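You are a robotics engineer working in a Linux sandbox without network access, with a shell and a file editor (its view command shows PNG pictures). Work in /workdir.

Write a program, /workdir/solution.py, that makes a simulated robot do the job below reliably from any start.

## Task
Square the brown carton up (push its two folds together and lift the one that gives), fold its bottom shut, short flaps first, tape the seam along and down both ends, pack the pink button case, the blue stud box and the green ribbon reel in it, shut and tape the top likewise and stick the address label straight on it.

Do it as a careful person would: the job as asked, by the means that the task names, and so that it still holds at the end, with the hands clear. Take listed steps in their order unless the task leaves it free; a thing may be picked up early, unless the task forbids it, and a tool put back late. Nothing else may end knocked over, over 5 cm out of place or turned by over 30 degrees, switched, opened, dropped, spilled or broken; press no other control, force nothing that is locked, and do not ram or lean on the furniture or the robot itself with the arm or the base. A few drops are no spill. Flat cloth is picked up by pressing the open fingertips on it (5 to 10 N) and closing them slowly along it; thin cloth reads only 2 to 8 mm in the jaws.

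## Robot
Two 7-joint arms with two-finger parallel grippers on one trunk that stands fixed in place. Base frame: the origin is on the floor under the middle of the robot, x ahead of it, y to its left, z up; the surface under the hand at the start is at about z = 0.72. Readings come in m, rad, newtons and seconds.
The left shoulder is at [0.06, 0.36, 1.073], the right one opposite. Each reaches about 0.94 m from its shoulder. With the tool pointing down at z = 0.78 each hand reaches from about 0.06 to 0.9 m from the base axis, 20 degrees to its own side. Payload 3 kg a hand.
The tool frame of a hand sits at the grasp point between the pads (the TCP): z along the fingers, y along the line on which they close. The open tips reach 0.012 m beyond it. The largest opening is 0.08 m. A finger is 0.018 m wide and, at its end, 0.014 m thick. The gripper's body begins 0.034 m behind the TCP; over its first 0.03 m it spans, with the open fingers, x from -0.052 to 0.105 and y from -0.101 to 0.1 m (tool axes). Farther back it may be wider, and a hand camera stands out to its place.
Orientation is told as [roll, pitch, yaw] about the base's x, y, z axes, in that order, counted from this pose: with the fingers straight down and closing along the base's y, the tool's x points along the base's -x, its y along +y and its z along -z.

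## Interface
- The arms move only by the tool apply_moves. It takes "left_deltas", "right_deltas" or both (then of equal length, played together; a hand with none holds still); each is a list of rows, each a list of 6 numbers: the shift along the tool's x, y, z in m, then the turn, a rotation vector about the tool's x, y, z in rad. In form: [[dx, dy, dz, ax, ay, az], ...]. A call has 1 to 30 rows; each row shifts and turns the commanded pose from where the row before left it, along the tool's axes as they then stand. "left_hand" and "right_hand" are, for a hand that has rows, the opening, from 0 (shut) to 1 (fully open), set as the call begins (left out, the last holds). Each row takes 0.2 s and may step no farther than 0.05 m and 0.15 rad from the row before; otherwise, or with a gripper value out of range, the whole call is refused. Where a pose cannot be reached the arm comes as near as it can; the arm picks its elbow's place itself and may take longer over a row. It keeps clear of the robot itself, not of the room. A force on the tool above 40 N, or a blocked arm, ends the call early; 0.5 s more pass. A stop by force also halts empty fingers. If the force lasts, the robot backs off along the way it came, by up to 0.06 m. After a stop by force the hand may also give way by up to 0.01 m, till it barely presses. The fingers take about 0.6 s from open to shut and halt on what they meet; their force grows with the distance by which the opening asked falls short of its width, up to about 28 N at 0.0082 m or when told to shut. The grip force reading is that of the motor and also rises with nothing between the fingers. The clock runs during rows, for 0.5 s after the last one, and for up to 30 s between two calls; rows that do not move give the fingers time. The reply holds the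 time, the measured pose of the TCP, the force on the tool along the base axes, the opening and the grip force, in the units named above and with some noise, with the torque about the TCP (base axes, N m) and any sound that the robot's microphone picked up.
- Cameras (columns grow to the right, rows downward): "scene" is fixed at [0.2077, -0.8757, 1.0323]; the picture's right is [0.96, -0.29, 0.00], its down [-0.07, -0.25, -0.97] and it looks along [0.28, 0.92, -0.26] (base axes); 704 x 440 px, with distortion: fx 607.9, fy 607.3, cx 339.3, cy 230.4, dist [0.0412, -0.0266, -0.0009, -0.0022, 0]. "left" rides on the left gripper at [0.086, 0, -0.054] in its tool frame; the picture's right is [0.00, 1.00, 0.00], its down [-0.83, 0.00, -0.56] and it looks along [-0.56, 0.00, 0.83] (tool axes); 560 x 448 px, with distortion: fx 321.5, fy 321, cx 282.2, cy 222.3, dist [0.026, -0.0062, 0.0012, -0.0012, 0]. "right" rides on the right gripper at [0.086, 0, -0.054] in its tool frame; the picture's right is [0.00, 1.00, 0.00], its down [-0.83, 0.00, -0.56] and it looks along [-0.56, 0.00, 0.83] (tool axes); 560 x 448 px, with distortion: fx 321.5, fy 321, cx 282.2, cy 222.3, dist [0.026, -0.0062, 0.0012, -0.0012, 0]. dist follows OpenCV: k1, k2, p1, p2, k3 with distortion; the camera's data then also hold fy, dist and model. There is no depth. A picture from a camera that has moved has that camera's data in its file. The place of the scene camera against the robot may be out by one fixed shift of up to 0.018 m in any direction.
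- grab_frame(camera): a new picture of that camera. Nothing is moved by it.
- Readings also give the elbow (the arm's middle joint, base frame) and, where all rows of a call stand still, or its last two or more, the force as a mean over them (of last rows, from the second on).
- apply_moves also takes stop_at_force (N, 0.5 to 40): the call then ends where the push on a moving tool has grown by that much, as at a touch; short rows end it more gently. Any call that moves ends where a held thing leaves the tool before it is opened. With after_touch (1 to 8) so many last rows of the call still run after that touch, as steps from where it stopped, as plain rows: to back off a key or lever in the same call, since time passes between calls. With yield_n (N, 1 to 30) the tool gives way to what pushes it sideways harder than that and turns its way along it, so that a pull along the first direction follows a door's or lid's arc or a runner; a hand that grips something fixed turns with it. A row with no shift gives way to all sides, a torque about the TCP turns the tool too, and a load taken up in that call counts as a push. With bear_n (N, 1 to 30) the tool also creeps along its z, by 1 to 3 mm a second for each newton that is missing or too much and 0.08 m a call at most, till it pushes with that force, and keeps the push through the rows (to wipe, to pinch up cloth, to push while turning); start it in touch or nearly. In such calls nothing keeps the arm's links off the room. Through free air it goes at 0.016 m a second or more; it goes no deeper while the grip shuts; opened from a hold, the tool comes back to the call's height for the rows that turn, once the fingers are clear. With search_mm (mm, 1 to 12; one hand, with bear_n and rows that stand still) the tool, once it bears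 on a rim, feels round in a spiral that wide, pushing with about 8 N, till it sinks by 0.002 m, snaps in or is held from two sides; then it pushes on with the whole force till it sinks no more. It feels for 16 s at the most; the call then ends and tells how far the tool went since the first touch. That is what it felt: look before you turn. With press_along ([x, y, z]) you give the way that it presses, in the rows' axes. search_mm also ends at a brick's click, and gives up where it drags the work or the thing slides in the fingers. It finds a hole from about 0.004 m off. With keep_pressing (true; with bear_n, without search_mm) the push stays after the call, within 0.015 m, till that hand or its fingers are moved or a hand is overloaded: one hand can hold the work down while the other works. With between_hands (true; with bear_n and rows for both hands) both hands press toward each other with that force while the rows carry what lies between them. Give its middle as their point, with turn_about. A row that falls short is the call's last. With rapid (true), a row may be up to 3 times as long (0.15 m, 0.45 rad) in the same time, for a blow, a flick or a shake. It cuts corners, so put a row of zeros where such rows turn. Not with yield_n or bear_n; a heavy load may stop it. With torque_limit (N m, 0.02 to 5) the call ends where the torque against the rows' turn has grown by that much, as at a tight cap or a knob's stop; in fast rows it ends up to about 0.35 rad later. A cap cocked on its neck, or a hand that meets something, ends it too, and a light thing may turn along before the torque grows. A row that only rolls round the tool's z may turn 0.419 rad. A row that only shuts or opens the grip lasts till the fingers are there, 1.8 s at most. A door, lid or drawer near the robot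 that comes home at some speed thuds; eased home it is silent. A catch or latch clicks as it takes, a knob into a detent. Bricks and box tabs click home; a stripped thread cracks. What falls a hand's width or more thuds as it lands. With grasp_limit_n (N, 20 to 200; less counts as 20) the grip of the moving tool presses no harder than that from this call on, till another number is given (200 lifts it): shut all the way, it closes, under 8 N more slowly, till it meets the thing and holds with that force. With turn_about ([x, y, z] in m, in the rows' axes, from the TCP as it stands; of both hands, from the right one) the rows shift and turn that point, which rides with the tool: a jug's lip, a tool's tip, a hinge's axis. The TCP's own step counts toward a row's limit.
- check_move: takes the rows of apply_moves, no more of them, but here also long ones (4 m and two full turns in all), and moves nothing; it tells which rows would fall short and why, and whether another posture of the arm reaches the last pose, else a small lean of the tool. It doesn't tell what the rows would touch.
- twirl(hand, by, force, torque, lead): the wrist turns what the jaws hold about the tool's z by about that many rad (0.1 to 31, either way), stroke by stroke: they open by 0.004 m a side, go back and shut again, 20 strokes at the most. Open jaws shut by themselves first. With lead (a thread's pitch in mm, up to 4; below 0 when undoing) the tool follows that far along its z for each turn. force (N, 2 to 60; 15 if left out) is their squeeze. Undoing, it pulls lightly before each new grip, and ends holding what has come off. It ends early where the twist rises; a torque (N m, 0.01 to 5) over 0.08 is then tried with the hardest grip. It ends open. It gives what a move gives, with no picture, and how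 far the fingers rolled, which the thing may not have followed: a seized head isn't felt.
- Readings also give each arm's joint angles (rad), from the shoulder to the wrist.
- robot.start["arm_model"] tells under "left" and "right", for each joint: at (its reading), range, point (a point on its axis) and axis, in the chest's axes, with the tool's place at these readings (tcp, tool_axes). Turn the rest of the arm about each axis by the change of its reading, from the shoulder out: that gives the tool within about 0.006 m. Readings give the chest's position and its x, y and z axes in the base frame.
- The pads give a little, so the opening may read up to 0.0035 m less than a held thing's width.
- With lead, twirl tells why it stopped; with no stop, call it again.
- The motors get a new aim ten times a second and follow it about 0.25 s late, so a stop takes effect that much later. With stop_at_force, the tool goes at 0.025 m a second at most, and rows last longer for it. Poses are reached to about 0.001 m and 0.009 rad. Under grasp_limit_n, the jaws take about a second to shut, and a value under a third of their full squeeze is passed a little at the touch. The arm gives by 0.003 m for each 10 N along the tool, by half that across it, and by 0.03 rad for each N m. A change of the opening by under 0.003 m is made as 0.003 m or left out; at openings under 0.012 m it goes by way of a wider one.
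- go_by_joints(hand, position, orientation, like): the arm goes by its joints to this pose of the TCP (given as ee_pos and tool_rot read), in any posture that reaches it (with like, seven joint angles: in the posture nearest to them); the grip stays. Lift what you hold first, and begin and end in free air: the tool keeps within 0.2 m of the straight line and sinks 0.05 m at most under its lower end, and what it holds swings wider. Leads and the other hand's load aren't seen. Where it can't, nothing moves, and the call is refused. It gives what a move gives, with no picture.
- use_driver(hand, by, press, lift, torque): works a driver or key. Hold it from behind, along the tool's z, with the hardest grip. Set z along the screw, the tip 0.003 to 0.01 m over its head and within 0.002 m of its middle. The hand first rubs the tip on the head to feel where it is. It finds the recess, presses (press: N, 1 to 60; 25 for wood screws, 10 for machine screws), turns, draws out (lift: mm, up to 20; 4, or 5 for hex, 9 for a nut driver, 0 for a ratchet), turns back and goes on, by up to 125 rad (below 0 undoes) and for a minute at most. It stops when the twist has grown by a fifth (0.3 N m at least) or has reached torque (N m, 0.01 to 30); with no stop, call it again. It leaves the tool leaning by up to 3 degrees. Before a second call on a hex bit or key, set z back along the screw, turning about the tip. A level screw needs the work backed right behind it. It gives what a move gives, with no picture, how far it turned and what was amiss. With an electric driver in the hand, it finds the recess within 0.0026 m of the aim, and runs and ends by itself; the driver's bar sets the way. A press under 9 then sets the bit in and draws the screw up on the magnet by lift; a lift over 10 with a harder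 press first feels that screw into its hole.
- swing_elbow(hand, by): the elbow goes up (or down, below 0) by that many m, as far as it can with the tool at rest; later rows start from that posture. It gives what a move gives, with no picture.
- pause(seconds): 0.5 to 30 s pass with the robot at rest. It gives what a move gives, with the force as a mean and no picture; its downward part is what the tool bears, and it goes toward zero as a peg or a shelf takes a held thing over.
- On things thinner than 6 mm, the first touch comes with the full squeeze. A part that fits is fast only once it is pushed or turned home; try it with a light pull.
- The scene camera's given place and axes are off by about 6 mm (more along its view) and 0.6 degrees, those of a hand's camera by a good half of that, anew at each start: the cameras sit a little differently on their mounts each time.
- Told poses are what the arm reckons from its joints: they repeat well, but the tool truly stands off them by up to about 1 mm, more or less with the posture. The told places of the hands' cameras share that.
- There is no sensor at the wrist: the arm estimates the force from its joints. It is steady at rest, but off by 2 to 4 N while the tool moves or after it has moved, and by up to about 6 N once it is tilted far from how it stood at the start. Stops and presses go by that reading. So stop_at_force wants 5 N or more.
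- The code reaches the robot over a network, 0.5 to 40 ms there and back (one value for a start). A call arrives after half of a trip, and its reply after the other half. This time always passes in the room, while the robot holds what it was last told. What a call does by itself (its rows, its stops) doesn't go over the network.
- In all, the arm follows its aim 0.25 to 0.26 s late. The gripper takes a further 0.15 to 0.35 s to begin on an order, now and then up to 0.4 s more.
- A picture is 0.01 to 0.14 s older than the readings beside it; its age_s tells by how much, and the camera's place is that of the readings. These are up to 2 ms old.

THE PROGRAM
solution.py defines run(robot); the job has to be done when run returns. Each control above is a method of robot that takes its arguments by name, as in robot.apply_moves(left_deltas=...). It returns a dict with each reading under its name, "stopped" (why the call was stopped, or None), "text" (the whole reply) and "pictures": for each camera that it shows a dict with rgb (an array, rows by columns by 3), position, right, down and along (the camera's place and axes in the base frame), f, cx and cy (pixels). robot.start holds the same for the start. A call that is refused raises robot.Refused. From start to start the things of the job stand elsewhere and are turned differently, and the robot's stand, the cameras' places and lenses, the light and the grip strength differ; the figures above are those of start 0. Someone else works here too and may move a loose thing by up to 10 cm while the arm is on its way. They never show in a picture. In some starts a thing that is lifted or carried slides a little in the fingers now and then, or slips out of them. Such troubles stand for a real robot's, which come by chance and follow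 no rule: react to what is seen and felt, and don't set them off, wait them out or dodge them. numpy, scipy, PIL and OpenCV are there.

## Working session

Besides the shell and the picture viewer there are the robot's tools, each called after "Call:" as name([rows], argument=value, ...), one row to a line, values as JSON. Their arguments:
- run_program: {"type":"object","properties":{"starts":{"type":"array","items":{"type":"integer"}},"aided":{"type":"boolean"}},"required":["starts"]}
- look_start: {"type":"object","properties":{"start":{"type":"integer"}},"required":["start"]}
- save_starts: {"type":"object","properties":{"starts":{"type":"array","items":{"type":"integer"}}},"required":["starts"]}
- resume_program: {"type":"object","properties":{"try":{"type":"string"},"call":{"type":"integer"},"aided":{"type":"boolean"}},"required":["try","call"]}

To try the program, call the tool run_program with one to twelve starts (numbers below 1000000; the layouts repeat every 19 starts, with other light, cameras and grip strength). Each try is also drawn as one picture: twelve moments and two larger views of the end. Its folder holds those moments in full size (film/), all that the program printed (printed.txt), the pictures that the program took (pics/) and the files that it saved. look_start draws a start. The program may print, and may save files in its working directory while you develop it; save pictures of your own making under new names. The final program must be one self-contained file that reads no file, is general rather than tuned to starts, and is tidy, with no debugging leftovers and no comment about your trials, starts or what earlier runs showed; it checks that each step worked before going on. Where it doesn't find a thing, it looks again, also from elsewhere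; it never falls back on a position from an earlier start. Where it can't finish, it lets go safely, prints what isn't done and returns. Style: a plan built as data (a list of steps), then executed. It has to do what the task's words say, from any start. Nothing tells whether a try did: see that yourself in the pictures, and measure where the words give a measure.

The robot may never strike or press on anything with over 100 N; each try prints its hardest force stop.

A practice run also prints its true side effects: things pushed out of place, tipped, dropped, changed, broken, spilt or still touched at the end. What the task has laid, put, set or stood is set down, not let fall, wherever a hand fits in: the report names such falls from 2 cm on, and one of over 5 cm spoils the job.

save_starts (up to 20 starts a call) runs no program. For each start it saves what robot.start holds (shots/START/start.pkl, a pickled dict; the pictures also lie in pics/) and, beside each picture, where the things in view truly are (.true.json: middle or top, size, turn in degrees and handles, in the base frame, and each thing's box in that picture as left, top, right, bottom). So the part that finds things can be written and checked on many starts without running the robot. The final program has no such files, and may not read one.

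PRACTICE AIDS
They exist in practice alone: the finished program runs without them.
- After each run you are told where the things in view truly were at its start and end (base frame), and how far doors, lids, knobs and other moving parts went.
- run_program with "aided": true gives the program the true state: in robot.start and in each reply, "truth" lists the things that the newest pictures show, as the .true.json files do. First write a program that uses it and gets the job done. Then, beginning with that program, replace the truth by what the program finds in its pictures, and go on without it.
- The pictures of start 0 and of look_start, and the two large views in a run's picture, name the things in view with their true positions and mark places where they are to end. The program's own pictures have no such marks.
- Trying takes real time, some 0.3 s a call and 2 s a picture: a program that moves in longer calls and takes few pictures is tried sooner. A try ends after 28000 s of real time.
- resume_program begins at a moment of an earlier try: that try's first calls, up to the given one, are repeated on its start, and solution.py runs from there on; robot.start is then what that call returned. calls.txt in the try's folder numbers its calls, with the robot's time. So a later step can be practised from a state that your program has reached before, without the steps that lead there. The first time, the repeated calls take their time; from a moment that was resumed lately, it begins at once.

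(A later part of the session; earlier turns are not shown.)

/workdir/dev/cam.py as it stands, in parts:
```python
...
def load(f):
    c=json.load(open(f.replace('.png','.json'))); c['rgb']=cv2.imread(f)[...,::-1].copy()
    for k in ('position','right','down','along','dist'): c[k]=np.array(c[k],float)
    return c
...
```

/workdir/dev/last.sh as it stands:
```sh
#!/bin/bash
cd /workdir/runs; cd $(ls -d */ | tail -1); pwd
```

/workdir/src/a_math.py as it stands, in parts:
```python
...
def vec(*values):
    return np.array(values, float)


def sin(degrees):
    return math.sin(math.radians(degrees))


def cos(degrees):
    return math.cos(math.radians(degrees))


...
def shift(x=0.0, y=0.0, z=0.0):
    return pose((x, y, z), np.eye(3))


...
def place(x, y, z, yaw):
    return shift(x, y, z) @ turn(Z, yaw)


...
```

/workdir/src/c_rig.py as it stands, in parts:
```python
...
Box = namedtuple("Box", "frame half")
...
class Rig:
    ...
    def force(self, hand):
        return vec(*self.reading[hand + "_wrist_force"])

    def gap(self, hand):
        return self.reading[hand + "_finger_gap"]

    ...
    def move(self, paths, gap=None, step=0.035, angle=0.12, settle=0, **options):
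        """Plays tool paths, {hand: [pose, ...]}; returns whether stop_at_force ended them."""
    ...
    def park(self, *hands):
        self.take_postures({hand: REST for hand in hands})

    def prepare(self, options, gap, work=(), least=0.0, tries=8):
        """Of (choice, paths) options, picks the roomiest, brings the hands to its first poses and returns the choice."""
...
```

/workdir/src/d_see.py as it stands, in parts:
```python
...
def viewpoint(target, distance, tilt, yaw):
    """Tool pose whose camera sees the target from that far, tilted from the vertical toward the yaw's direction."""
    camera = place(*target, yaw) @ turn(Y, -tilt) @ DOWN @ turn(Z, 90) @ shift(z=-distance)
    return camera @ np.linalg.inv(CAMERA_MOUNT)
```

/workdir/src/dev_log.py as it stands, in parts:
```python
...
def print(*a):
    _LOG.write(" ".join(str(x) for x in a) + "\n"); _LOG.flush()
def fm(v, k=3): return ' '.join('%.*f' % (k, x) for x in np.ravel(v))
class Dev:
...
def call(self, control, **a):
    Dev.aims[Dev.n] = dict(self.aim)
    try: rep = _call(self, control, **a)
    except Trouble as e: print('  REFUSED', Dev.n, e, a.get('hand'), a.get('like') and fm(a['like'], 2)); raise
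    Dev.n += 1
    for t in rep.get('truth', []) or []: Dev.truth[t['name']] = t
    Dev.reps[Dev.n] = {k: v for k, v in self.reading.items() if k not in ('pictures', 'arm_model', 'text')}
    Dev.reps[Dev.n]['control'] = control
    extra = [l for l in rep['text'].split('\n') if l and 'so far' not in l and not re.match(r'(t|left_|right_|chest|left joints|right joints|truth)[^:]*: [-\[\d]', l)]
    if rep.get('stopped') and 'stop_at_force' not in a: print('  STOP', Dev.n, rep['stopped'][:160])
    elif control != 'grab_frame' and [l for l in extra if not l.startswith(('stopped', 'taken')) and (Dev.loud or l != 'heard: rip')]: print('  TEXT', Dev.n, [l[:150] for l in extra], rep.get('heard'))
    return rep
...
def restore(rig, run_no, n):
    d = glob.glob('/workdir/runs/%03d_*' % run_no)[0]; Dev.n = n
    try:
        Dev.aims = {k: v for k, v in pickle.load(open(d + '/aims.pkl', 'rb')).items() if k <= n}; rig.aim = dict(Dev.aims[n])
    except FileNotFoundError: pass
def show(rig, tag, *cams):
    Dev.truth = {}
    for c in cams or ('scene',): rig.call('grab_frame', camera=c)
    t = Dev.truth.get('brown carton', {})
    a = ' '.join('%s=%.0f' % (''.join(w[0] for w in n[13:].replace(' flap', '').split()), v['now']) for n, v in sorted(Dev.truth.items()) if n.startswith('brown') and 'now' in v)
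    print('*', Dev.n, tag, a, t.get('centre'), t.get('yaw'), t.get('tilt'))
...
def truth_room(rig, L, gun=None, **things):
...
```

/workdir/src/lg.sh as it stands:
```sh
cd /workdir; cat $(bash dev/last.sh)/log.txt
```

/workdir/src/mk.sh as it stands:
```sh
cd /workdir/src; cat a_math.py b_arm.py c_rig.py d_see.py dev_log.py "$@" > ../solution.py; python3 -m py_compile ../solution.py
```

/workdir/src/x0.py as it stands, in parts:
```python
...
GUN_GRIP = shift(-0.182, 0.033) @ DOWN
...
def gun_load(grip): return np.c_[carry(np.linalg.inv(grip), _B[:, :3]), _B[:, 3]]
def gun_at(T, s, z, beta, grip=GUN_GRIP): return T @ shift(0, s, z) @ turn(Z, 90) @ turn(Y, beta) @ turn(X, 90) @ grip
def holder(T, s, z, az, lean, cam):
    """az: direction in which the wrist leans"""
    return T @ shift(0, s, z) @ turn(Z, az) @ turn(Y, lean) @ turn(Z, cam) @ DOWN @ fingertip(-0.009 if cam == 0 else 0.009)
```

View /tmp/m.png

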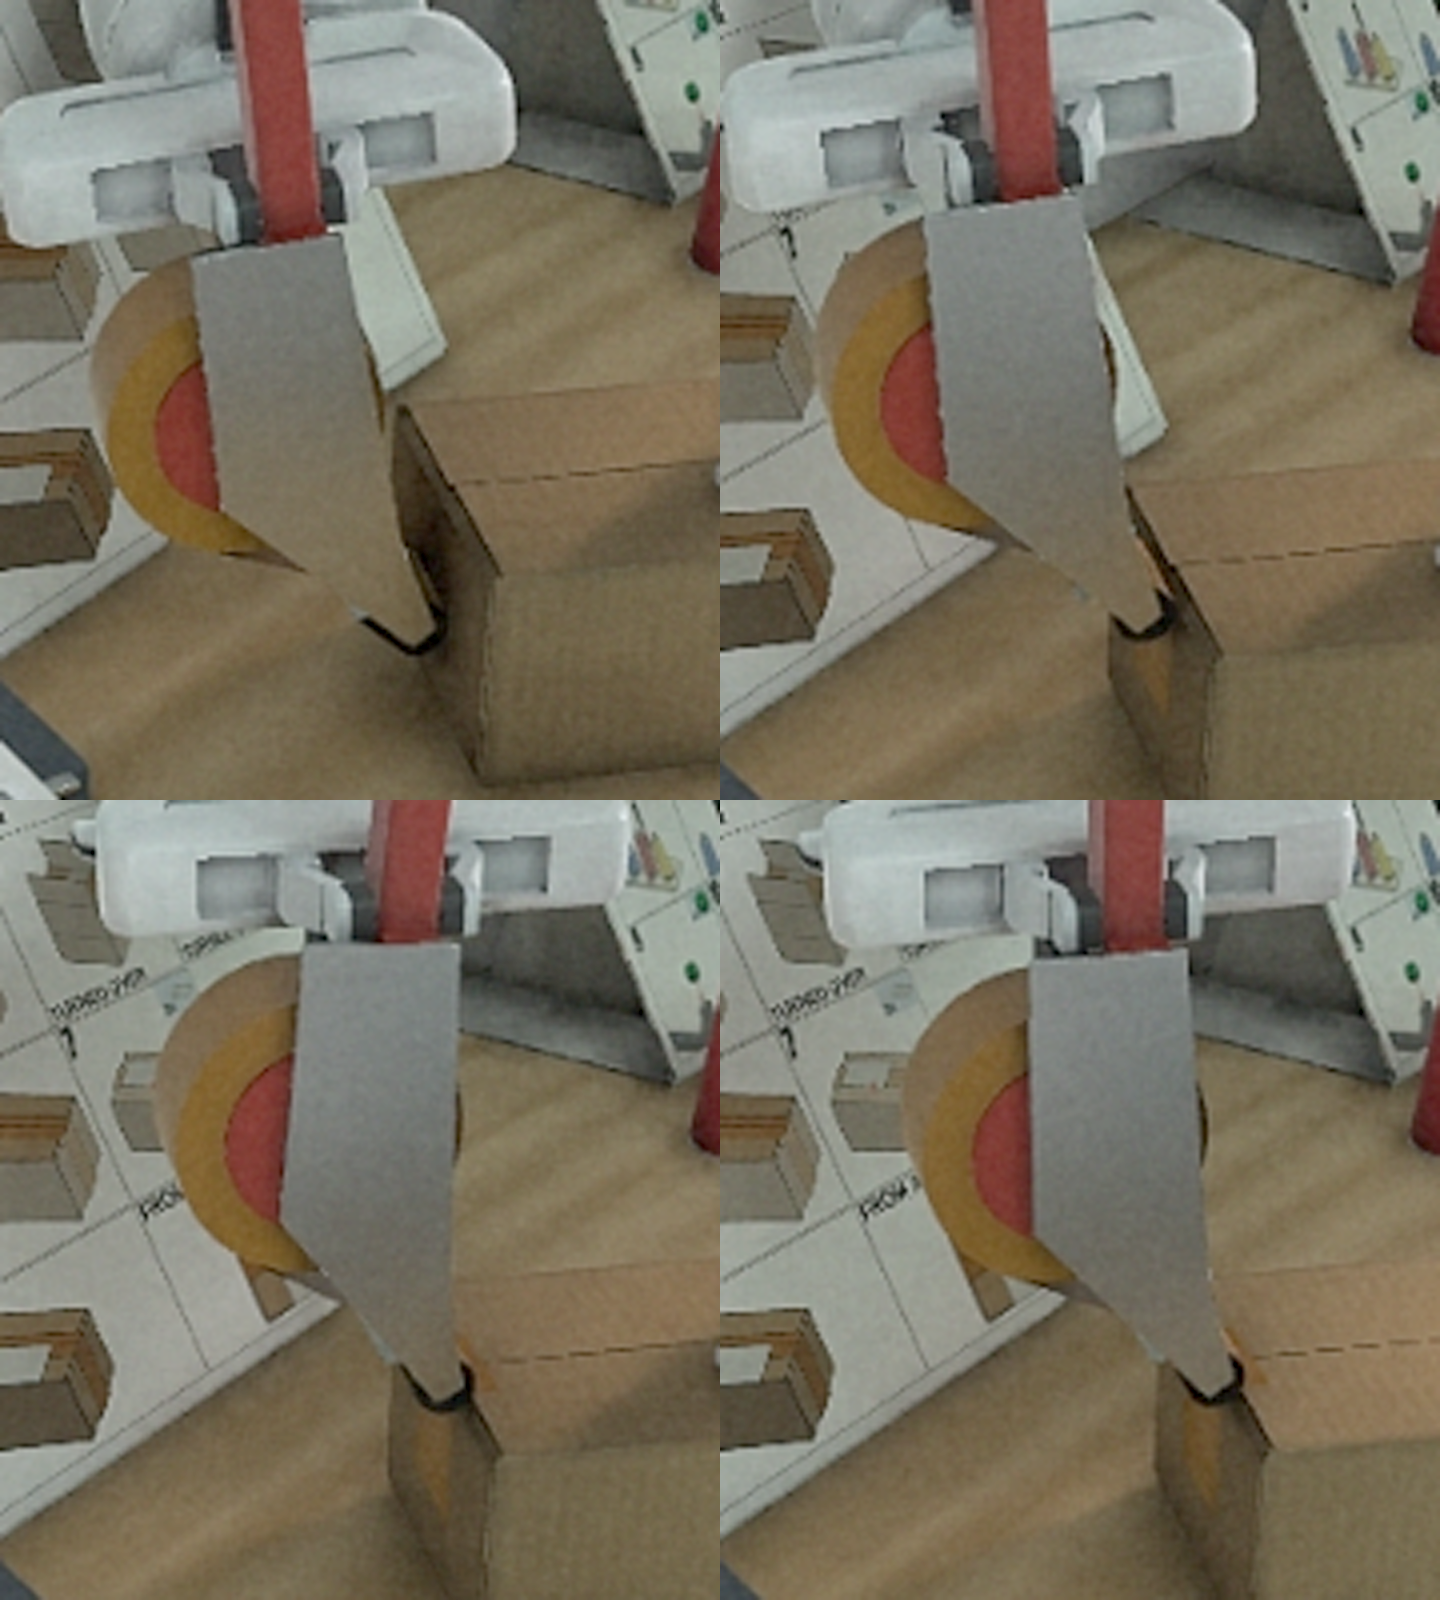

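```bash
cd /workdir/src; cat > x15.py <<'E'
@guarded
def run(rig):
    restore(rig, 74, 487); Dev.loud = True
    G = truth_room(rig, (0.743, -0.11), None, feeder=(0.578, 0.195, -110))
    C = place(0.4196, -0.1231, 0.72, -43); T = C @ shift(z=0.1008); grip = GUN_GRIP
    rig.obstacles['carton'] = [Box(C @ shift(z=0.05), vec(0.074, 0.1085, 0.05))]; rig.load['right'] = gun_load(grip)
    Dev.loud = False
    def go(*ps, **k):
        rig.move({'right': [gun_at(T, *p, grip) for p in ps]}, **{**dict(step=0.004, settle=1), **k}); print('  ', Dev.n, ps[-1], fm(T[:3, :3].T @ rig.force('right'), 1), fm(T[:3, :3].T @ rig.reading['right_wrist_torque'], 2), rig.gap('right'), 'L', fm(T[:3, :3].T @ rig.force('left'), 1), rig.sounds); rig.sounds = []
    go((0.114, -.05, 97))
    for z in (-0.04, -0.025, -0.004): go((0.114, z, 97))
    go((0.114, 0.008, 97), (.11, .013, 97)); go((.1, .013, 95)); go((.09, .012, 90)); show(rig, 'top', 'scene')
    go((.08, .011, 85)); show(rig, 'top', 'scene')
    H = lambda z: holder(T, -0.045, z, 225, 30, 180)
    rig.move({'left': [H(0.03), shift(-0.03, 0.04) @ H(0.1)]}, step=0.015); show(rig, 'left off', 'left', 'scene')
    rig.park('left')
    go((0.06, .009, 65)); go((0.03, .008, 50)); go((-0.03, .008, 45)); show(rig, 'middle', 'scene')
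    go((-0.09, .008, 40)); show(rig, 'end', 'scene')
    t = Dev.truth['brown carton']; C2 = place(*t['centre'][:2], 0.72, t['yaw'] + 90) @ shift(-0.0717, 0); print(C2[:2, 3])
    H2 = lambda z: holder(T, 0.06, z, 90, 30, 180)
    rig.prepare([(0, {'left': [H2(0.1), H2(0)]})], 0.08, ('carton',)); show(rig, 'rear', 'left', 'scene')
    rig.move({'left': [H2(0.01)]}, gap=0.08, step=0.015); rig.move({'left': [H2(-0.005)]}, step=0.005, settle=1)
    go((-0.1085, .009, 35)); go(*[(-0.1085 - 0.009 * sin(a), 0.009 * cos(a), 35) for a in (30, 60, 90)]); go((-0.1165, -0.05, 35)); 
    for b in (45, 50, 55, 60): go((-0.1165, -0.05, b), angle=0.04)
    go((-0.14, -0.05, 55), (-0.15, 0.08, 55), step=0.02); show(rig, 'cut', 'scene', 'left')
    rig.move({'left': [H2(0.12)]}, step=0.02); show(rig, 'done', 'scene', 'left')
E
bash mk.sh x0.py x15.py
```

```text
(no output)
```

Call:
resume_program(try="074_start8", call=487, aided=true)

```text
start 8: the program ran to its end; ended at 941 s after 41 calls; force stops 0; side effects: tape gun is still touched; picture: runs/076_start8/film.png
truly, at the start (base frame, m): brown carton middle [0.363, -0.041, 0.722], turned -88.0 degrees; pink button case middle [0.306, 0.15, 0.735], turned 86.0 degrees; brown carton inside top [0.321, -0.042, 0.793], turned -88.0 degrees; blue stud box middle [0.434, 0.137, 0.736], turned -11.0 degrees; green ribbon reel middle [0.577, -0.101, 0.734], turned -7.0 degrees; address label middle [0.553, 0.198, 0.795], turned -106.0 degrees; label feeder middle [0.578, 0.191, 0.757], turned -106.0 degrees; brown carton back top flap middle [0.452, -0.177, 0.731], turned to 0.0 degrees (shut 90.0, open 0.0); leaflet middle [0.743, -0.11, 0.853], turned -90.0 degrees; brown carton back wall middle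 [0.368, -0.181, 0.731], turned to 178.0 degrees (shut 90.0, open 0.0); brown carton front top flap middle [0.447, -0.038, 0.722], turned to 0.0 degrees (shut 90.0, open 0.0); brown carton left top flap middle [0.441, -0.003, 0.728], turned to 0.0 degrees (shut 90.0, open 0.0); red tape gun middle [0.467, -0.401, 0.749], turned 3.0 degrees; brown carton left wall middle [0.362, -0.006, 0.728], turned to 2.0 degrees (shut 90.0, open 0.0); brown carton back bottom flap middle [0.285, -0.184, 0.731], turned to 0.0 degrees (shut 90.0, open 0.0); brown carton front bottom flap middle [0.279, -0.044, 0.722], turned to 0.0 degrees (shut 90.0, open 0.0)
truly, at the end (base frame, m): brown carton middle [0.473, -0.171, 0.77], turned -133.0 degrees; address label middle [0.553, 0.206, 0.795], turned -110.0 degrees; red tape gun middle [0.291, -0.261, 1.044], turned 47.0 degrees; brown carton left top flap middle [0.469, -0.071, 0.814], turned to 90.0 degrees (shut 90.0, open 0.0); brown carton back top flap middle [0.393, -0.099, 0.818], turned to 90.3 degrees (shut 90.0, open 0.0); brown carton front top flap middle [0.447, -0.147, 0.818], turned to 90.3 degrees (shut 90.0, open 0.0); brown carton left wall middle [0.493, -0.045, 0.77], turned to 89.2 degrees (shut 90.0, open 0.0); brown carton back wall middle [0.367, -0.074, 0.77], turned to 90.8 degrees (shut 90.0, open 0.0); brown carton back bottom flap middle [0.393, -0.099, 0.722], turned to 90.0 degrees (shut 90.0, open 0.0); brown carton right wall middle [0.347, -0.2, 0.77], turned to 89.2 degrees (shut 90.0, open 0.0); leaflet middle [0.749, -0.11, 0.853], turned -90.0 degrees; label feeder middle [0.577, 0.197, 0.757], turned -110.0 degrees; rubber pad middle [0.412, -0.522, 0.724], turned -90.0 degrees
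truly, parts that move: brown carton back top flap turns from 90 (shut) to 0 (open) degrees: 0 at the start, 0 to 90.3 on the way, 90.3 at the end; brown carton back wall turns from 90 (shut) to 0 (open) degrees: 178 at the start, 90.8 to 178 on the way, 90.8 at the end; brown carton front top flap turns from 90 (shut) to 0 (open) degrees: 0 at the start, 0 to 90.3 on the way, 90.3 at the end; brown carton left top flap turns from 90 (shut) to 0 (open) degrees: 0 at the start, 0 to 90 on the way, 90 at the end; brown carton left wall turns from 90 (shut) to 0 (open) degrees: 2 at the start, 2 to 89.2 on the way, 89.2 at the end; brown carton back bottom flap turns from 90 (shut) to 0 (open) degrees: 0 at the start, 0 to 90 on the way, 90 at the end; brown carton front bottom flap turns from 90 (shut) to 0 (open) degrees: 0 at the start, 0 to 0 on the way, 0 at the end; brown carton right top flap turns from 90 (shut) to 0 (open) degrees: 90 at the start, 90 to 90 on the way, 90 at the end
```

```bash
bash /workdir/src/lg.sh; cd /workdir; ls $(bash dev/last.sh)/pics | grep png | tr '\n' ' '
```

```text
   488 (0.114, -0.05, 97) -1.7 12.9 -2.6 1.05 -0.36 0.72 0.0218 L 5.1 -1.2 11.8 ['rip']
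  TEXT 489 ['heard: snap, rip'] snap, rip
   489 (0.114, -0.04, 97) -1.3 10.9 -4.0 1.13 -0.26 0.52 0.0218 L 4.9 -1.0 11.9 ['snap', 'rip']
   490 (0.114, -0.025, 97) -3.2 11.5 -3.9 1.13 -0.34 0.50 0.0218 L 5.0 -1.2 11.8 ['rip']
   491 (0.114, -0.004, 97) -3.1 12.7 -3.8 0.99 -0.11 0.73 0.0218 L 4.8 -1.4 11.9 ['rip']
   492 (0.11, 0.013, 97) -3.5 7.9 -2.4 0.28 -0.30 0.71 0.0218 L 5.0 -1.3 11.7 []
   493 (0.1, 0.013, 95) -3.0 6.9 -3.8 0.31 -0.15 0.67 0.0218 L 4.9 -1.0 11.7 []
   494 (0.09, 0.012, 90) -2.6 9.3 -1.8 0.32 -0.21 0.74 0.0218 L 4.6 -1.2 11.8 []
* 495 top bb=90 bt=90 bw=91 ft=90 lt=90 lw=89 rt=90 rw=89 [0.472, -0.172, 0.77] -133.0 90
   496 (0.08, 0.011, 85) -3.0 8.4 1.2 0.33 -0.01 0.48 0.0218 L 5.1 -1.2 11.6 ['rip']
* 497 top bb=90 bt=90 bw=91 ft=90 lt=90 lw=89 rt=90 rw=89 [0.472, -0.172, 0.77] -133.0 90
* 500 left off bb=90 bt=90 bw=91 ft=90 lt=90 lw=89 rt=90 rw=89 [0.472, -0.172, 0.77] -133.0 90
   504 (0.06, 0.009, 65) -2.2 8.7 4.4 0.82 -0.36 0.89 0.0218 L 1.9 -0.6 -1.5 ['rip']
  TEXT 505 ['heard: rip, rip'] rip, rip
   505 (0.03, 0.008, 50) -2.2 8.9 3.9 0.78 -0.16 0.76 0.0218 L 2.3 -1.3 -1.3 ['rip', 'rip']
  TEXT 506 ['heard: rip, rip, rip'] rip, rip, rip
   506 (-0.03, 0.008, 45) -3.0 7.6 4.5 0.90 -0.34 0.63 0.0218 L 2.3 -0.3 -0.3 ['rip', 'rip', 'rip']
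* 507 middle bb=90 bt=90 bw=91 ft=90 lt=90 lw=89 rt=90 rw=89 [0.472, -0.172, 0.77] -133.0 90
  TEXT 508 ['heard: rip, rip, rip'] rip, rip, rip
   508 (-0.09, 0.008, 40) -1.9 8.3 2.6 0.90 -0.43 0.56 0.0218 L 1.2 -0.8 -1.1 ['rip', 'rip', 'rip']
* 509 end bb=90 bt=90 bw=91 ft=90 lt=90 lw=89 rt=90 rw=89 [0.472, -0.172, 0.77] -133.0 90
[ 0.4196 -0.1231]
* 513 rear bb=90 bt=90 bw=91 ft=90 lt=90 lw=89 [0.472, -0.172, 0.77] -133.0 90
   516 (-0.1085, 0.009, 35) -2.7 6.5 -0.9 0.24 0.14 0.50 0.0218 L -1.0 -1.5 10.7 ['rip']
   517 (-0.1175, 5.510910596163089e-19, 35) -1.6 1.9 3.0 0.33 -0.10 0.49 0.0218 L -0.9 -1.2 10.3 []
  TEXT 518 ['heard: rip, rip, snap, rip'] rip, rip, snap, rip
   518 (-0.1165, -0.05, 35) -3.0 4.3 -1.1 -0.28 -0.43 0.72 0.0218 L -0.4 -0.3 11.2 ['rip', 'rip', 'snap', 'rip']
   519 (-0.1165, -0.05, 45) -2.1 4.0 -3.2 -0.36 -0.28 0.49 0.0222 L -0.2 -0.3 11.2 []
  TEXT 520 ['heard: snap'] snap
   520 (-0.1165, -0.05, 50) -3.5 2.6 -4.7 -0.44 -0.27 0.50 0.0222 L -0.2 -0.4 11.0 ['snap']
   521 (-0.1165, -0.05, 55) -3.5 4.4 -6.2 -0.46 -0.13 0.52 0.0222 L -0.1 0.5 10.9 []
   522 (-0.1165, -0.05, 60) -2.4 -2.7 2.3 -0.57 -0.30 0.39 0.0222 L 0.5 1.0 10.7 []
   523 (-0.15, 0.08, 55) -2.6 7.7 -3.9 0.17 -0.33 0.62 0.0222 L -0.8 2.4 11.2 []
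* 525 cut bb=90 bt=90 bw=91 ft=90 lt=90 lw=89 [0.473, -0.171, 0.77] -133.0 90
* 528 done bb=90 bt=90 bw=91 ft=90 lt=90 lw=89 rw=89 [0.473, -0.171, 0.77] -133.0 90
569_scene.png 577_scene.png 579_scene.png 581_left.png 582_scene.png 589_scene.png 591_scene.png 594_left.png 595_scene.png 606_scene.png 607_left.png 609_scene.png 610_left.png 
```

```bash
cd /workdir/runs/076_start8/pics; python3 - <<'E'
import cv2,numpy as np
A=[]
for f,box in (('589_scene.png',(340,90,600,300)),('609_scene.png',(340,90,600,300))):
    im=cv2.imread(f)[box[1]:box[3],box[0]:box[2]]
    im=cv2.resize(im,(700,560),interpolation=cv2.INTER_CUBIC); im=np.clip((im/255.)**0.8*300,0,255).astype(np.uint8); A.append(im)
B=[cv2.resize(cv2.imread(f),(700,560)) for f in ('594_left.png','610_left.png')]
cv2.imwrite('/tmp/m.png',np.vstack([np.hstack(A),np.hstack(B)]))
E
```

```text
(no output)
```

View /tmp/m.png

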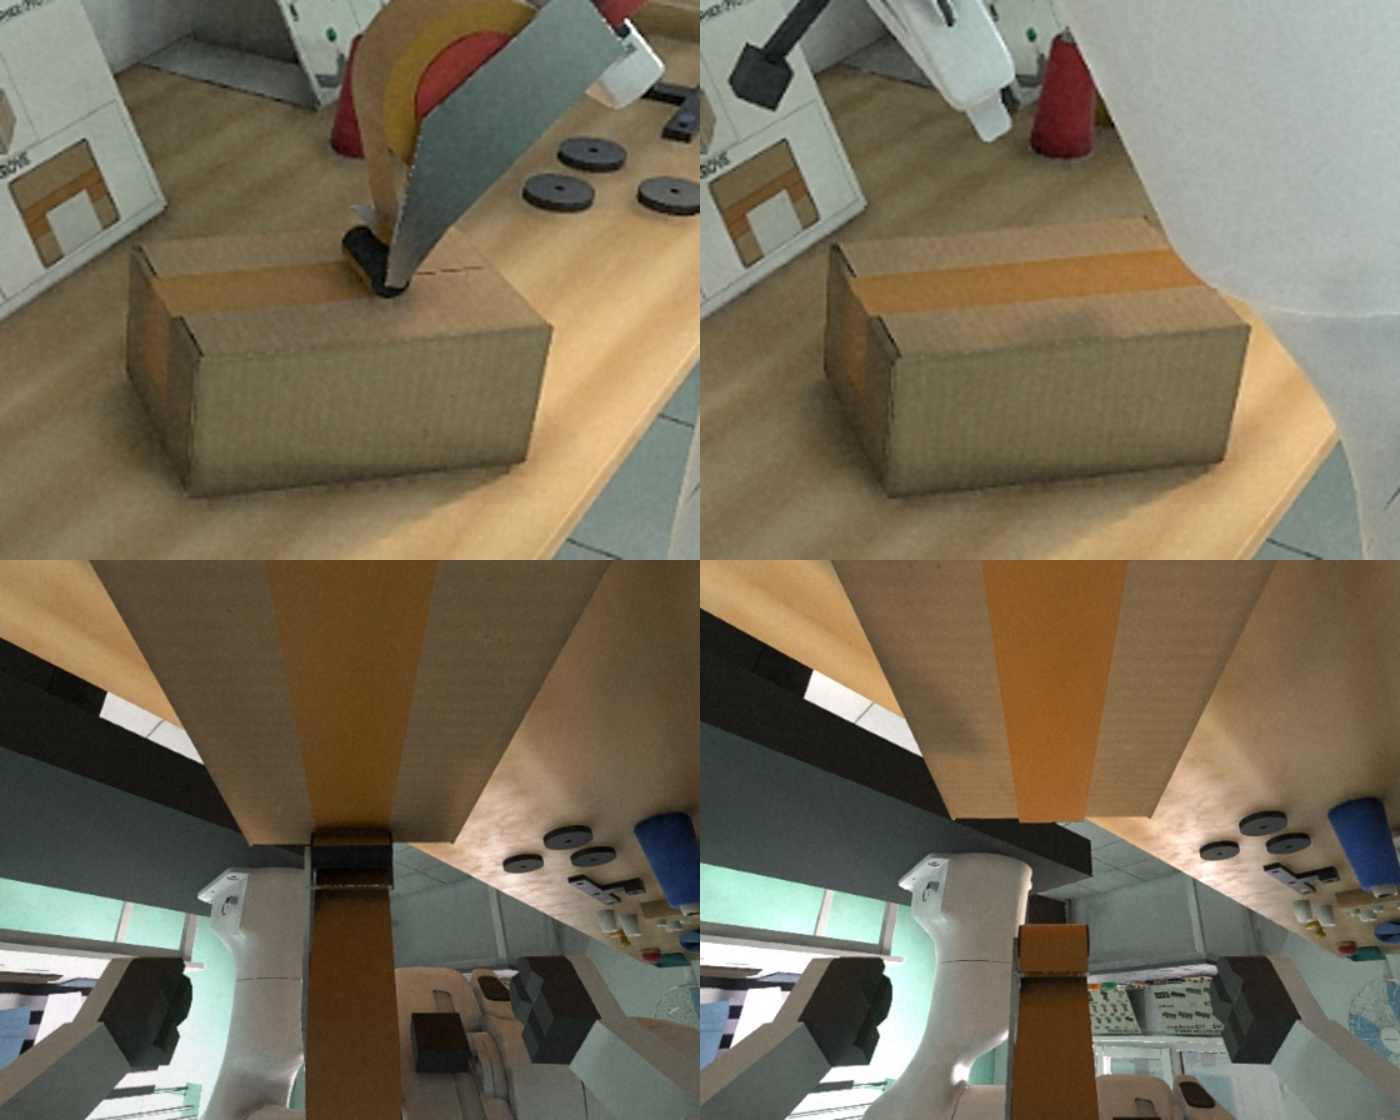

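```bash
cd /workdir/src; cat > x15.py <<'E'
@guarded
def run(rig):
    restore(rig, 74, 487); Dev.loud = True
    G = truth_room(rig, (0.743, -0.11), None, feeder=(0.578, 0.195, -110))
    C = place(0.4196, -0.1231, 0.72, -43); T = C @ shift(z=0.1008); grip = GUN_GRIP
    rig.obstacles['carton'] = [Box(C @ shift(z=0.05), vec(0.074, 0.1085, 0.05))]; rig.load['right'] = gun_load(grip)
    Dev.loud = False
    def go(*ps, **k):
        rig.move({'right': [gun_at(T, *p, grip) for p in ps]}, **{**dict(step=0.004, settle=1), **k}); print('  ', Dev.n, fm(ps[-1], 4), '|', fm(T[:3, :3].T @ rig.force('right'), 1), '|', fm(T[:3, :3].T @ rig.reading['right_wrist_torque'], 2), rig.gap('right'), rig.sounds); rig.sounds = []
    go((0.124, -.058, 97)); go((0.114, -.052, 97))
    for z in (-0.049, -0.046, -0.043, -0.04, -0.025, -0.004): go((0.114, z, 97))
    go((0.114, 0.008, 97), (.11, .013, 97), (.1, .012, 95), (.08, .011, 85))
    H = lambda z: holder(T, -0.045, z, 225, 30, 180)
    rig.move({'left': [H(0.03), shift(-0.03, 0.04) @ H(0.1)]}, step=0.015)
    rig.park('left')
    go((0.06, .009, 65), (0.03, .008, 50), (-0.03, .008, 45), (-0.09, .008, 30))
    H2 = lambda z: holder(T, 0.06, z, 90, 30, 180)
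    rig.prepare([(0, {'left': [H2(0.1), H2(0)]})], 0.08, ('carton',))
    rig.move({'left': [H2(0.01)]}, gap=0.08, step=0.015); rig.move({'left': [H2(-0.005)]}, step=0.005, settle=1)
    go((-0.1085, .009, 28)); go(*[(-0.1085 - 0.009 * sin(a), 0.009 * cos(a), 28) for a in (30, 60, 90)])
    for z in np.arange(-0.01, -0.061, -0.01): go((-0.1165, z, 28))
    for b in (34, 38, 42, 46, 50, 54): go((-0.1165, -0.06, b), angle=0.04)
    go((-0.14, -0.055, 50), (-0.15, 0.08, 50), step=0.02)
    rig.move({'left': [H2(0.12)]}, step=0.02)
    rig.park('right')
    for sgn in (1, -1):
        tg = (T @ shift(0, sgn * 0.1085, -0.04))[:3, 3]
        opts = [((yaw, tilt), {'left': [viewpoint(tg, 0.2, tilt, -43 - 90 * sgn + yaw)] * 2}) for tilt in (55, 45, 35) for yaw in (0, 30, -30, 50, -50)]
        try: print(rig.prepare(opts, 0.08, least=0.01, tries=15)); show(rig, 'wall', 'left')
        except Trouble as e: print(e)
E
bash mk.sh x0.py x15.py; sed -i "s/(Dev.loud or l != 'heard: rip')/(Dev.loud or not l.startswith('heard'))/" dev_log.py; bash mk.sh x0.py x15.py
```

```text
(no output)
```

Call:
resume_program(try="074_start8", call=487, aided=true)

```text
start 8: the program ran to its end; ended at 943 s after 33 calls; force stops 1, the hardest at 45 N; side effects: carton back top is still touched; carton front top is still touched; tape gun is still touched; picture: runs/077_start8/film.png
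truly, at the start (base frame, m): brown carton middle [0.363, -0.041, 0.722], turned -88.0 degrees; pink button case middle [0.306, 0.15, 0.735], turned 86.0 degrees; brown carton inside top [0.321, -0.042, 0.793], turned -88.0 degrees; blue stud box middle [0.434, 0.137, 0.736], turned -11.0 degrees; green ribbon reel middle [0.577, -0.101, 0.734], turned -7.0 degrees; address label middle [0.553, 0.198, 0.795], turned -106.0 degrees; label feeder middle [0.578, 0.191, 0.757], turned -106.0 degrees; brown carton back top flap middle [0.452, -0.177, 0.731], turned to 0.0 degrees (shut 90.0, open 0.0); leaflet middle [0.743, -0.11, 0.853], turned -90.0 degrees; brown carton back wall middle [0.368, -0.181, 0.731], turned to 178.0 degrees (shut 90.0, open 0.0); brown carton front top flap middle [0.447, -0.038, 0.722], turned to 0.0 degrees (shut 90.0, open 0.0); brown carton left top flap middle [0.441, -0.003, 0.728], turned to 0.0 degrees (shut 90.0, open 0.0); red tape gun middle [0.467, -0.401, 0.749], turned 3.0 degrees; brown carton left wall middle [0.362, -0.006, 0.728], turned to 2.0 degrees (shut 90.0, open 0.0); brown carton back bottom flap middle [0.285, -0.184, 0.731], turned to 0.0 degrees (shut 90.0, open 0.0); brown carton front bottom flap middle [0.279, -0.044, 0.722], turned to 0.0 degrees (shut 90.0, open 0.0)
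truly, at the end (base frame, m): brown carton middle [0.504, -0.137, 0.77], turned -133.0 degrees; address label middle [0.553, 0.206, 0.795], turned -110.0 degrees; brown carton front top flap middle [0.478, -0.112, 0.818], turned to 90.3 degrees (shut 90.0, open 0.0); brown carton back top flap middle [0.424, -0.064, 0.818], turned to 90.3 degrees (shut 90.0, open 0.0); brown carton left top flap middle [0.499, -0.037, 0.814], turned to 90.0 degrees (shut 90.0, open 0.0); red tape gun middle [0.295, -0.256, 0.907], turned 48.0 degrees; brown carton right top flap middle [0.402, -0.14, 0.814], turned to 90.0 degrees (shut 90.0, open 0.0); brown carton back wall middle [0.398, -0.04, 0.77], turned to 90.8 degrees (shut 90.0, open 0.0); brown carton left wall middle [0.523, -0.01, 0.77], turned to 89.2 degrees (shut 90.0, open 0.0); brown carton back bottom flap middle [0.424, -0.064, 0.722], turned to 90.1 degrees (shut 90.0, open 0.0); brown carton right wall middle [0.378, -0.166, 0.77], turned to 89.2 degrees (shut 90.0, open 0.0); leaflet middle [0.749, -0.11, 0.853], turned -90.0 degrees; label feeder middle [0.577, 0.197, 0.757], turned -110.0 degrees
truly, parts that move: brown carton back top flap turns from 90 (shut) to 0 (open) degrees: 0 at the start, 0 to 90.4 on the way, 90.3 at the end; brown carton back wall turns from 90 (shut) to 0 (open) degrees: 178 at the start, 90.8 to 178 on the way, 90.8 at the end; brown carton front top flap turns from 90 (shut) to 0 (open) degrees: 0 at the start, 0 to 90.3 on the way, 90.3 at the end; brown carton left top flap turns from 90 (shut) to 0 (open) degrees: 0 at the start, 0 to 90 on the way, 90 at the end; brown carton left wall turns from 90 (shut) to 0 (open) degrees: 2 at the start, 2 to 89.2 on the way, 89.2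 at the end; brown carton back bottom flap turns from 90 (shut) to 0 (open) degrees: 0 at the start, 0 to 90.1 on the way, 90.1 at the end; brown carton front bottom flap turns from 90 (shut) to 0 (open) degrees: 0 at the start, 0 to 0 on the way, 0 at the end; brown carton right top flap turns from 90 (shut) to 0 (open) degrees: 90 at the start, 90 to 91.1 on the way, 90 at the end
```

```bash
bash /workdir/src/lg.sh; cd /workdir; ls $(bash dev/last.sh)/pics | grep png | tr '\n' ' '
```

```text
   488 0.1240 -0.0580 97.0000 | -1.0 7.3 -2.0 | 0.18 -0.63 0.68 0.0218 []
   489 0.1140 -0.0520 97.0000 | -1.6 11.8 -2.9 | 1.12 -0.16 0.51 0.0218 ['rip']
   490 0.1140 -0.0490 97.0000 | -2.1 10.9 -3.7 | 0.98 -0.23 0.49 0.0218 []
   491 0.1140 -0.0460 97.0000 | -2.5 12.3 -3.1 | 0.92 -0.30 0.70 0.0218 ['snap', 'rip']
   492 0.1140 -0.0430 97.0000 | -2.5 12.9 -3.2 | 0.92 -0.25 0.74 0.0218 []
   493 0.1140 -0.0400 97.0000 | -2.7 12.0 -4.5 | 0.97 -0.10 0.56 0.0218 []
   494 0.1140 -0.0250 97.0000 | -2.3 12.3 -3.2 | 1.13 -0.29 0.64 0.0218 ['rip']
   495 0.1140 -0.0040 97.0000 | -2.8 12.1 -4.0 | 1.08 -0.21 0.65 0.0218 ['rip']
   496 0.0800 0.0110 85.0000 | -1.8 8.4 0.8 | 0.17 -0.03 0.83 0.0218 ['rip']
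   503 -0.0900 0.0080 30.0000 | -2.4 8.0 2.2 | 0.66 -0.24 0.42 0.0218 ['rip', 'rip', 'rip', 'rip', 'rip', 'rip', 'rip', 'rip', 'rip', 'rip']
   508 -0.1085 0.0090 28.0000 | -1.3 6.5 1.0 | 0.60 -0.22 0.80 0.0218 ['rip', 'rip']
   509 -0.1175 0.0000 28.0000 | -2.9 3.4 3.9 | 0.61 -0.22 0.39 0.0218 []
   510 -0.1165 -0.0100 28.0000 | -1.8 -12.2 16.8 | 0.99 -0.20 0.18 0.0222 []
   511 -0.1165 -0.0200 28.0000 | -3.8 -12.0 15.2 | 1.16 -0.20 0.40 0.0238 []
   512 -0.1165 -0.0300 28.0000 | -3.0 -11.0 15.0 | 1.19 -0.41 0.35 0.025 []
   513 -0.1165 -0.0400 28.0000 | -3.0 -9.7 13.8 | 1.34 -0.40 0.61 0.0261 []
   514 -0.1165 -0.0500 28.0000 | -2.3 -8.5 10.2 | 1.47 -0.17 0.66 0.0273 []
   515 -0.1165 -0.0600 28.0000 | -1.9 -12.6 16.8 | 2.30 -0.26 0.50 0.0281 []
   516 -0.1165 -0.0600 34.0000 | -1.0 -13.9 19.7 | 2.72 -0.46 0.32 0.0285 []
   517 -0.1165 -0.0600 38.0000 | -1.0 -14.2 23.1 | 2.78 -0.51 -0.01 0.0289 []
   518 -0.1165 -0.0600 42.0000 | -0.6 -15.2 25.9 | 2.78 -0.54 0.15 0.0289 []
   519 -0.1165 -0.0600 46.0000 | -0.6 -17.1 32.9 | 3.19 -0.84 0.12 0.0293 []
  STOP 520 stopped in row 2 (right hand): the force on the tool passed its limit at 45 N (the readings are from after the stop); the commanded pose is now the measured one
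TROUBLE 520 stopped in row 2 (right hand): the force on the tool passed its limit at 45 N (the readings are from after the stop); the commanded pose is now the measured one
569_scene.png 
```

```bash
cd /workdir/src; python3 - <<'E'
s=open('x15.py').read()
s=s.replace("""    go((0.124, -.058, 97)); go((0.114, -.052, 97))
    for z in (-0.049, -0.046, -0.043, -0.04, -0.025, -0.004): go((0.114, z, 97))
    go((0.114, 0.008, 97), (.11, .013, 97), (.1, .012, 95), (.08, .011, 85))""","""    go((0.124, -.06, 97), (0.124, -.06, 104)); go((0.114, -.06, 104))
    for z in (-0.056, -0.052, -0.048, -0.04, -0.025): go((0.114, z, 104))
    go((0.114, -0.004, 100))
    go((0.114, 0.008, 97), (.11, .013, 97), (.1, .012, 95), (.08, .011, 85))""")
s=s.replace("(-0.09, .008, 30))","(-0.09, .008, 38))")
s=s.replace("""    go((-0.1085, .009, 28)); go(*[(-0.1085 - 0.009 * sin(a), 0.009 * cos(a), 28) for a in (30, 60, 90)])
    for z in np.arange(-0.01, -0.061, -0.01): go((-0.1165, z, 28))
    for b in (34, 38, 42, 46, 50, 54): go((-0.1165, -0.06, b), angle=0.04)""","""    go((-0.1085, .009, 35)); go((-0.116, 0.007, 35), (-0.1205, 0.001, 35), (-0.1205, -0.006, 35)); go((-0.1178, -0.012, 35))
    for z in np.arange(-0.02, -0.061, -0.01): go((-0.1178, z, 35))
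    for b in (38, 42, 46, 50, 54):
        go((-0.1178, -0.06, b), angle=0.04)
        if SN: break""")
s=s.replace("rig.sounds); rig.sounds = []","rig.sounds); SN[:] = [1] * rig.sounds.count('snap'); rig.sounds = []").replace("    def go(","    SN = []\n    def go(")
open('x15.py','w').write(s)
E
bash mk.sh x0.py x15.py
```

```text
(no output)
```

Call:
resume_program(try="074_start8", call=487, aided=true)

```text
start 8: the program ran to its end; ended at 962 s after 47 calls; force stops 0; side effects: tape gun is still touched; picture: runs/078_start8/film.png
truly, at the start (base frame, m): brown carton middle [0.363, -0.041, 0.722], turned -88.0 degrees; pink button case middle [0.306, 0.15, 0.735], turned 86.0 degrees; brown carton inside top [0.321, -0.042, 0.793], turned -88.0 degrees; blue stud box middle [0.434, 0.137, 0.736], turned -11.0 degrees; green ribbon reel middle [0.577, -0.101, 0.734], turned -7.0 degrees; address label middle [0.553, 0.198, 0.795], turned -106.0 degrees; label feeder middle [0.578, 0.191, 0.757], turned -106.0 degrees; brown carton back top flap middle [0.452, -0.177, 0.731], turned to 0.0 degrees (shut 90.0, open 0.0); leaflet middle [0.743, -0.11, 0.853], turned -90.0 degrees; brown carton back wall middle [0.368, -0.181, 0.731], turned to 178.0 degrees (shut 90.0, open 0.0); brown carton front top flap middle [0.447, -0.038, 0.722], turned to 0.0 degrees (shut 90.0, open 0.0); brown carton left top flap middle [0.441, -0.003, 0.728], turned to 0.0 degrees (shut 90.0, open 0.0); red tape gun middle [0.467, -0.401, 0.749], turned 3.0 degrees; brown carton left wall middle [0.362, -0.006, 0.728], turned to 2.0 degrees (shut 90.0, open 0.0); brown carton back bottom flap middle [0.285, -0.184, 0.731], turned to 0.0 degrees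 (shut 90.0, open 0.0); brown carton front bottom flap middle [0.279, -0.044, 0.722], turned to 0.0 degrees (shut 90.0, open 0.0)
truly, at the end (base frame, m): brown carton middle [0.472, -0.172, 0.77], turned -133.0 degrees; address label middle [0.553, 0.206, 0.795], turned -110.0 degrees; red tape gun middle [0.465, -0.416, 1.143], turned 0.0 degrees; brown carton right top flap middle [0.37, -0.175, 0.814], turned to 90.0 degrees (shut 90.0, open 0.0); brown carton right wall middle [0.346, -0.201, 0.77], turned to 89.2 degrees (shut 90.0, open 0.0); brown carton right bottom flap middle [0.37, -0.175, 0.725], turned to 89.7 degrees (shut 90.0, open 0.0); brown carton back top flap middle [0.392, -0.099, 0.818], turned to 90.3 degrees (shut 90.0, open 0.0); brown carton front top flap middle [0.446, -0.148, 0.818], turned to 90.3 degrees (shut 90.0, open 0.0); brown carton back wall middle [0.366, -0.075, 0.77], turned to 90.8 degrees (shut 90.0, open 0.0); brown carton back bottom flap middle [0.392, -0.099, 0.722], turned to 90.0 degrees (shut 90.0, open 0.0); brown carton left top flap middle [0.468, -0.072, 0.814], turned to 90.0 degrees (shut 90.0, open 0.0); brown carton left wall middle [0.493, -0.046, 0.77], turned to 89.2 degrees (shut 90.0, open 0.0); rubber pad middle [0.412, -0.522, 0.724], turned -90.0 degrees; rubber pad middle [0.337, -0.57, 0.724], turned -90.0 degrees; blue thread cone middle [0.502, -0.56, 0.774], turned -90.0 degrees; red thread cone middle [0.582, -0.518, 0.774], turned -90.0 degrees
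truly, parts that move: brown carton back top flap turns from 90 (shut) to 0 (open) degrees: 0 at the start, 0 to 90.3 on the way, 90.3 at the end; brown carton back wall turns from 90 (shut) to 0 (open) degrees: 178 at the start, 90.8 to 178 on the way, 90.8 at the end; brown carton front top flap turns from 90 (shut) to 0 (open) degrees: 0 at the start, 0 to 90.3 on the way, 90.3 at the end; brown carton left top flap turns from 90 (shut) to 0 (open) degrees: 0 at the start, 0 to 90 on the way, 90 at the end; brown carton left wall turns from 90 (shut) to 0 (open) degrees: 2 at the start, 2 to 89.2 on the way, 89.2 at the end; brown carton back bottom flap turns from 90 (shut) to 0 (open) degrees: 0 at the start, 0 to 90 on the way, 90 at the end; brown carton front bottom flap turns from 90 (shut) to 0 (open) degrees: 0 at the start, 0 to 0 on the way, 0 at the end; brown carton right top flap turns from 90 (shut) to 0 (open) degrees: 90 at the start, 90 to 90 on the way, 90 at the end
```

```bash
bash /workdir/src/lg.sh; cd /workdir; ls $(bash dev/last.sh)/pics | grep png | tr '\n' ' '
```

```text
  TEXT 488 ['the right wrist leant on something, up to 14 N'] None
   488 0.1240 -0.0600 104.0000 | -2.8 8.1 -4.3 | 0.46 -0.10 0.54 0.0218 []
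  TEXT 489 ['the right wrist leant on something, up to 10 N', 'heard: rip'] rip
   489 0.1140 -0.0600 104.0000 | -2.9 12.2 -3.9 | 1.07 -0.28 0.59 0.0218 ['rip']
  TEXT 490 ['the right wrist leant on something, up to 5 N', 'heard: rip'] rip
   490 0.1140 -0.0560 104.0000 | -2.7 12.8 -3.8 | 1.08 -0.21 0.62 0.0218 ['rip']
   491 0.1140 -0.0520 104.0000 | -2.3 11.8 -3.0 | 1.02 -0.30 0.57 0.0218 []
   492 0.1140 -0.0480 104.0000 | -1.8 12.1 -3.3 | 1.02 -0.25 0.62 0.0218 []
   493 0.1140 -0.0400 104.0000 | -2.8 12.4 -3.7 | 1.13 -0.34 0.64 0.0218 ['snap', 'rip']
   494 0.1140 -0.0250 104.0000 | -3.8 10.0 -3.8 | 1.01 -0.22 0.54 0.0218 ['rip']
   495 0.1140 -0.0040 100.0000 | -2.7 13.3 -3.2 | 1.03 -0.18 0.72 0.0222 ['rip']
   496 0.0800 0.0110 85.0000 | -2.5 7.7 0.7 | 0.18 -0.18 0.40 0.0218 ['rip']
   503 -0.0900 0.0080 38.0000 | -2.5 7.0 3.7 | 0.95 -0.24 0.23 0.0218 ['rip', 'rip', 'rip', 'rip', 'rip', 'rip', 'rip', 'rip', 'rip']
   508 -0.1085 0.0090 35.0000 | -2.5 8.1 1.0 | 0.56 -0.25 0.78 0.0218 ['rip']
   509 -0.1205 -0.0060 35.0000 | -2.6 5.3 -1.4 | -0.20 -0.32 0.53 0.0218 ['rip']
   510 -0.1178 -0.0120 35.0000 | -2.5 3.4 -1.7 | -0.38 -0.27 0.57 0.0218 []
   511 -0.1178 -0.0200 35.0000 | -1.4 4.4 -3.0 | -0.57 -0.21 0.57 0.0218 ['rip']
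   512 -0.1178 -0.0300 35.0000 | -3.4 3.0 -2.5 | -0.57 -0.41 0.57 0.0222 []
   513 -0.1178 -0.0400 35.0000 | -1.9 3.5 -2.2 | -0.37 -0.39 0.66 0.0222 []
   514 -0.1178 -0.0500 35.0000 | -2.6 4.4 -2.2 | -0.34 -0.33 0.70 0.0222 ['rip', 'snap', 'rip']
   515 -0.1178 -0.0600 35.0000 | -2.1 3.5 0.0 | -0.58 -0.46 0.70 0.0222 ['rip']
   516 -0.1178 -0.0600 38.0000 | -2.9 5.0 -3.1 | -0.29 -0.27 0.66 0.0222 []
   517 -0.1178 -0.0600 42.0000 | -1.7 2.7 -3.6 | -0.15 -0.31 0.57 0.0222 []
   518 -0.1178 -0.0600 46.0000 | -2.7 2.6 -3.8 | -0.34 -0.18 0.35 0.0222 []
   519 -0.1178 -0.0600 50.0000 | -4.1 0.9 -2.8 | -0.48 -0.07 0.45 0.0222 ['snap']
  TEXT 520 ['the right upper arm leant on something, up to 20 N'] None
   520 -0.1500 0.0800 50.0000 | -2.3 7.6 -3.0 | 0.27 -0.38 0.75 0.0218 []
  REFUSED 522 the robot refused go_by_joints: it found no way there; nothing moved right -1.12 -0.04 0.88 2.52 0.15 1.55 -0.09
  REFUSED 523 the robot refused go_by_joints: it found no way there; nothing moved right -0.20 -0.60 0.00 2.45 0.00 1.29 -0.20
  travel 524 right 2 off 2.40 t=952
(0, 55)
* 526 wall bb=90 bt=90 bw=91 ft=90 lb=90 lt=90 lw=89 [0.472, -0.172, 0.77] -133.0 90
  REFUSED 529 the robot refused go_by_joints: it found no way there; nothing moved left -0.99 -1.19 1.92 1.57 0.79 1.26 1.65
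  travel 530 left 1 off 0.39 t=962
(0, 55)
* 531 wall bb=90 bt=90 bw=91 ft=90 lt=90 lw=89 rb=90 rt=90 rw=89 [0.472, -0.172, 0.77] -133.0 90
569_scene.png 611_left.png 617_left.png 
```

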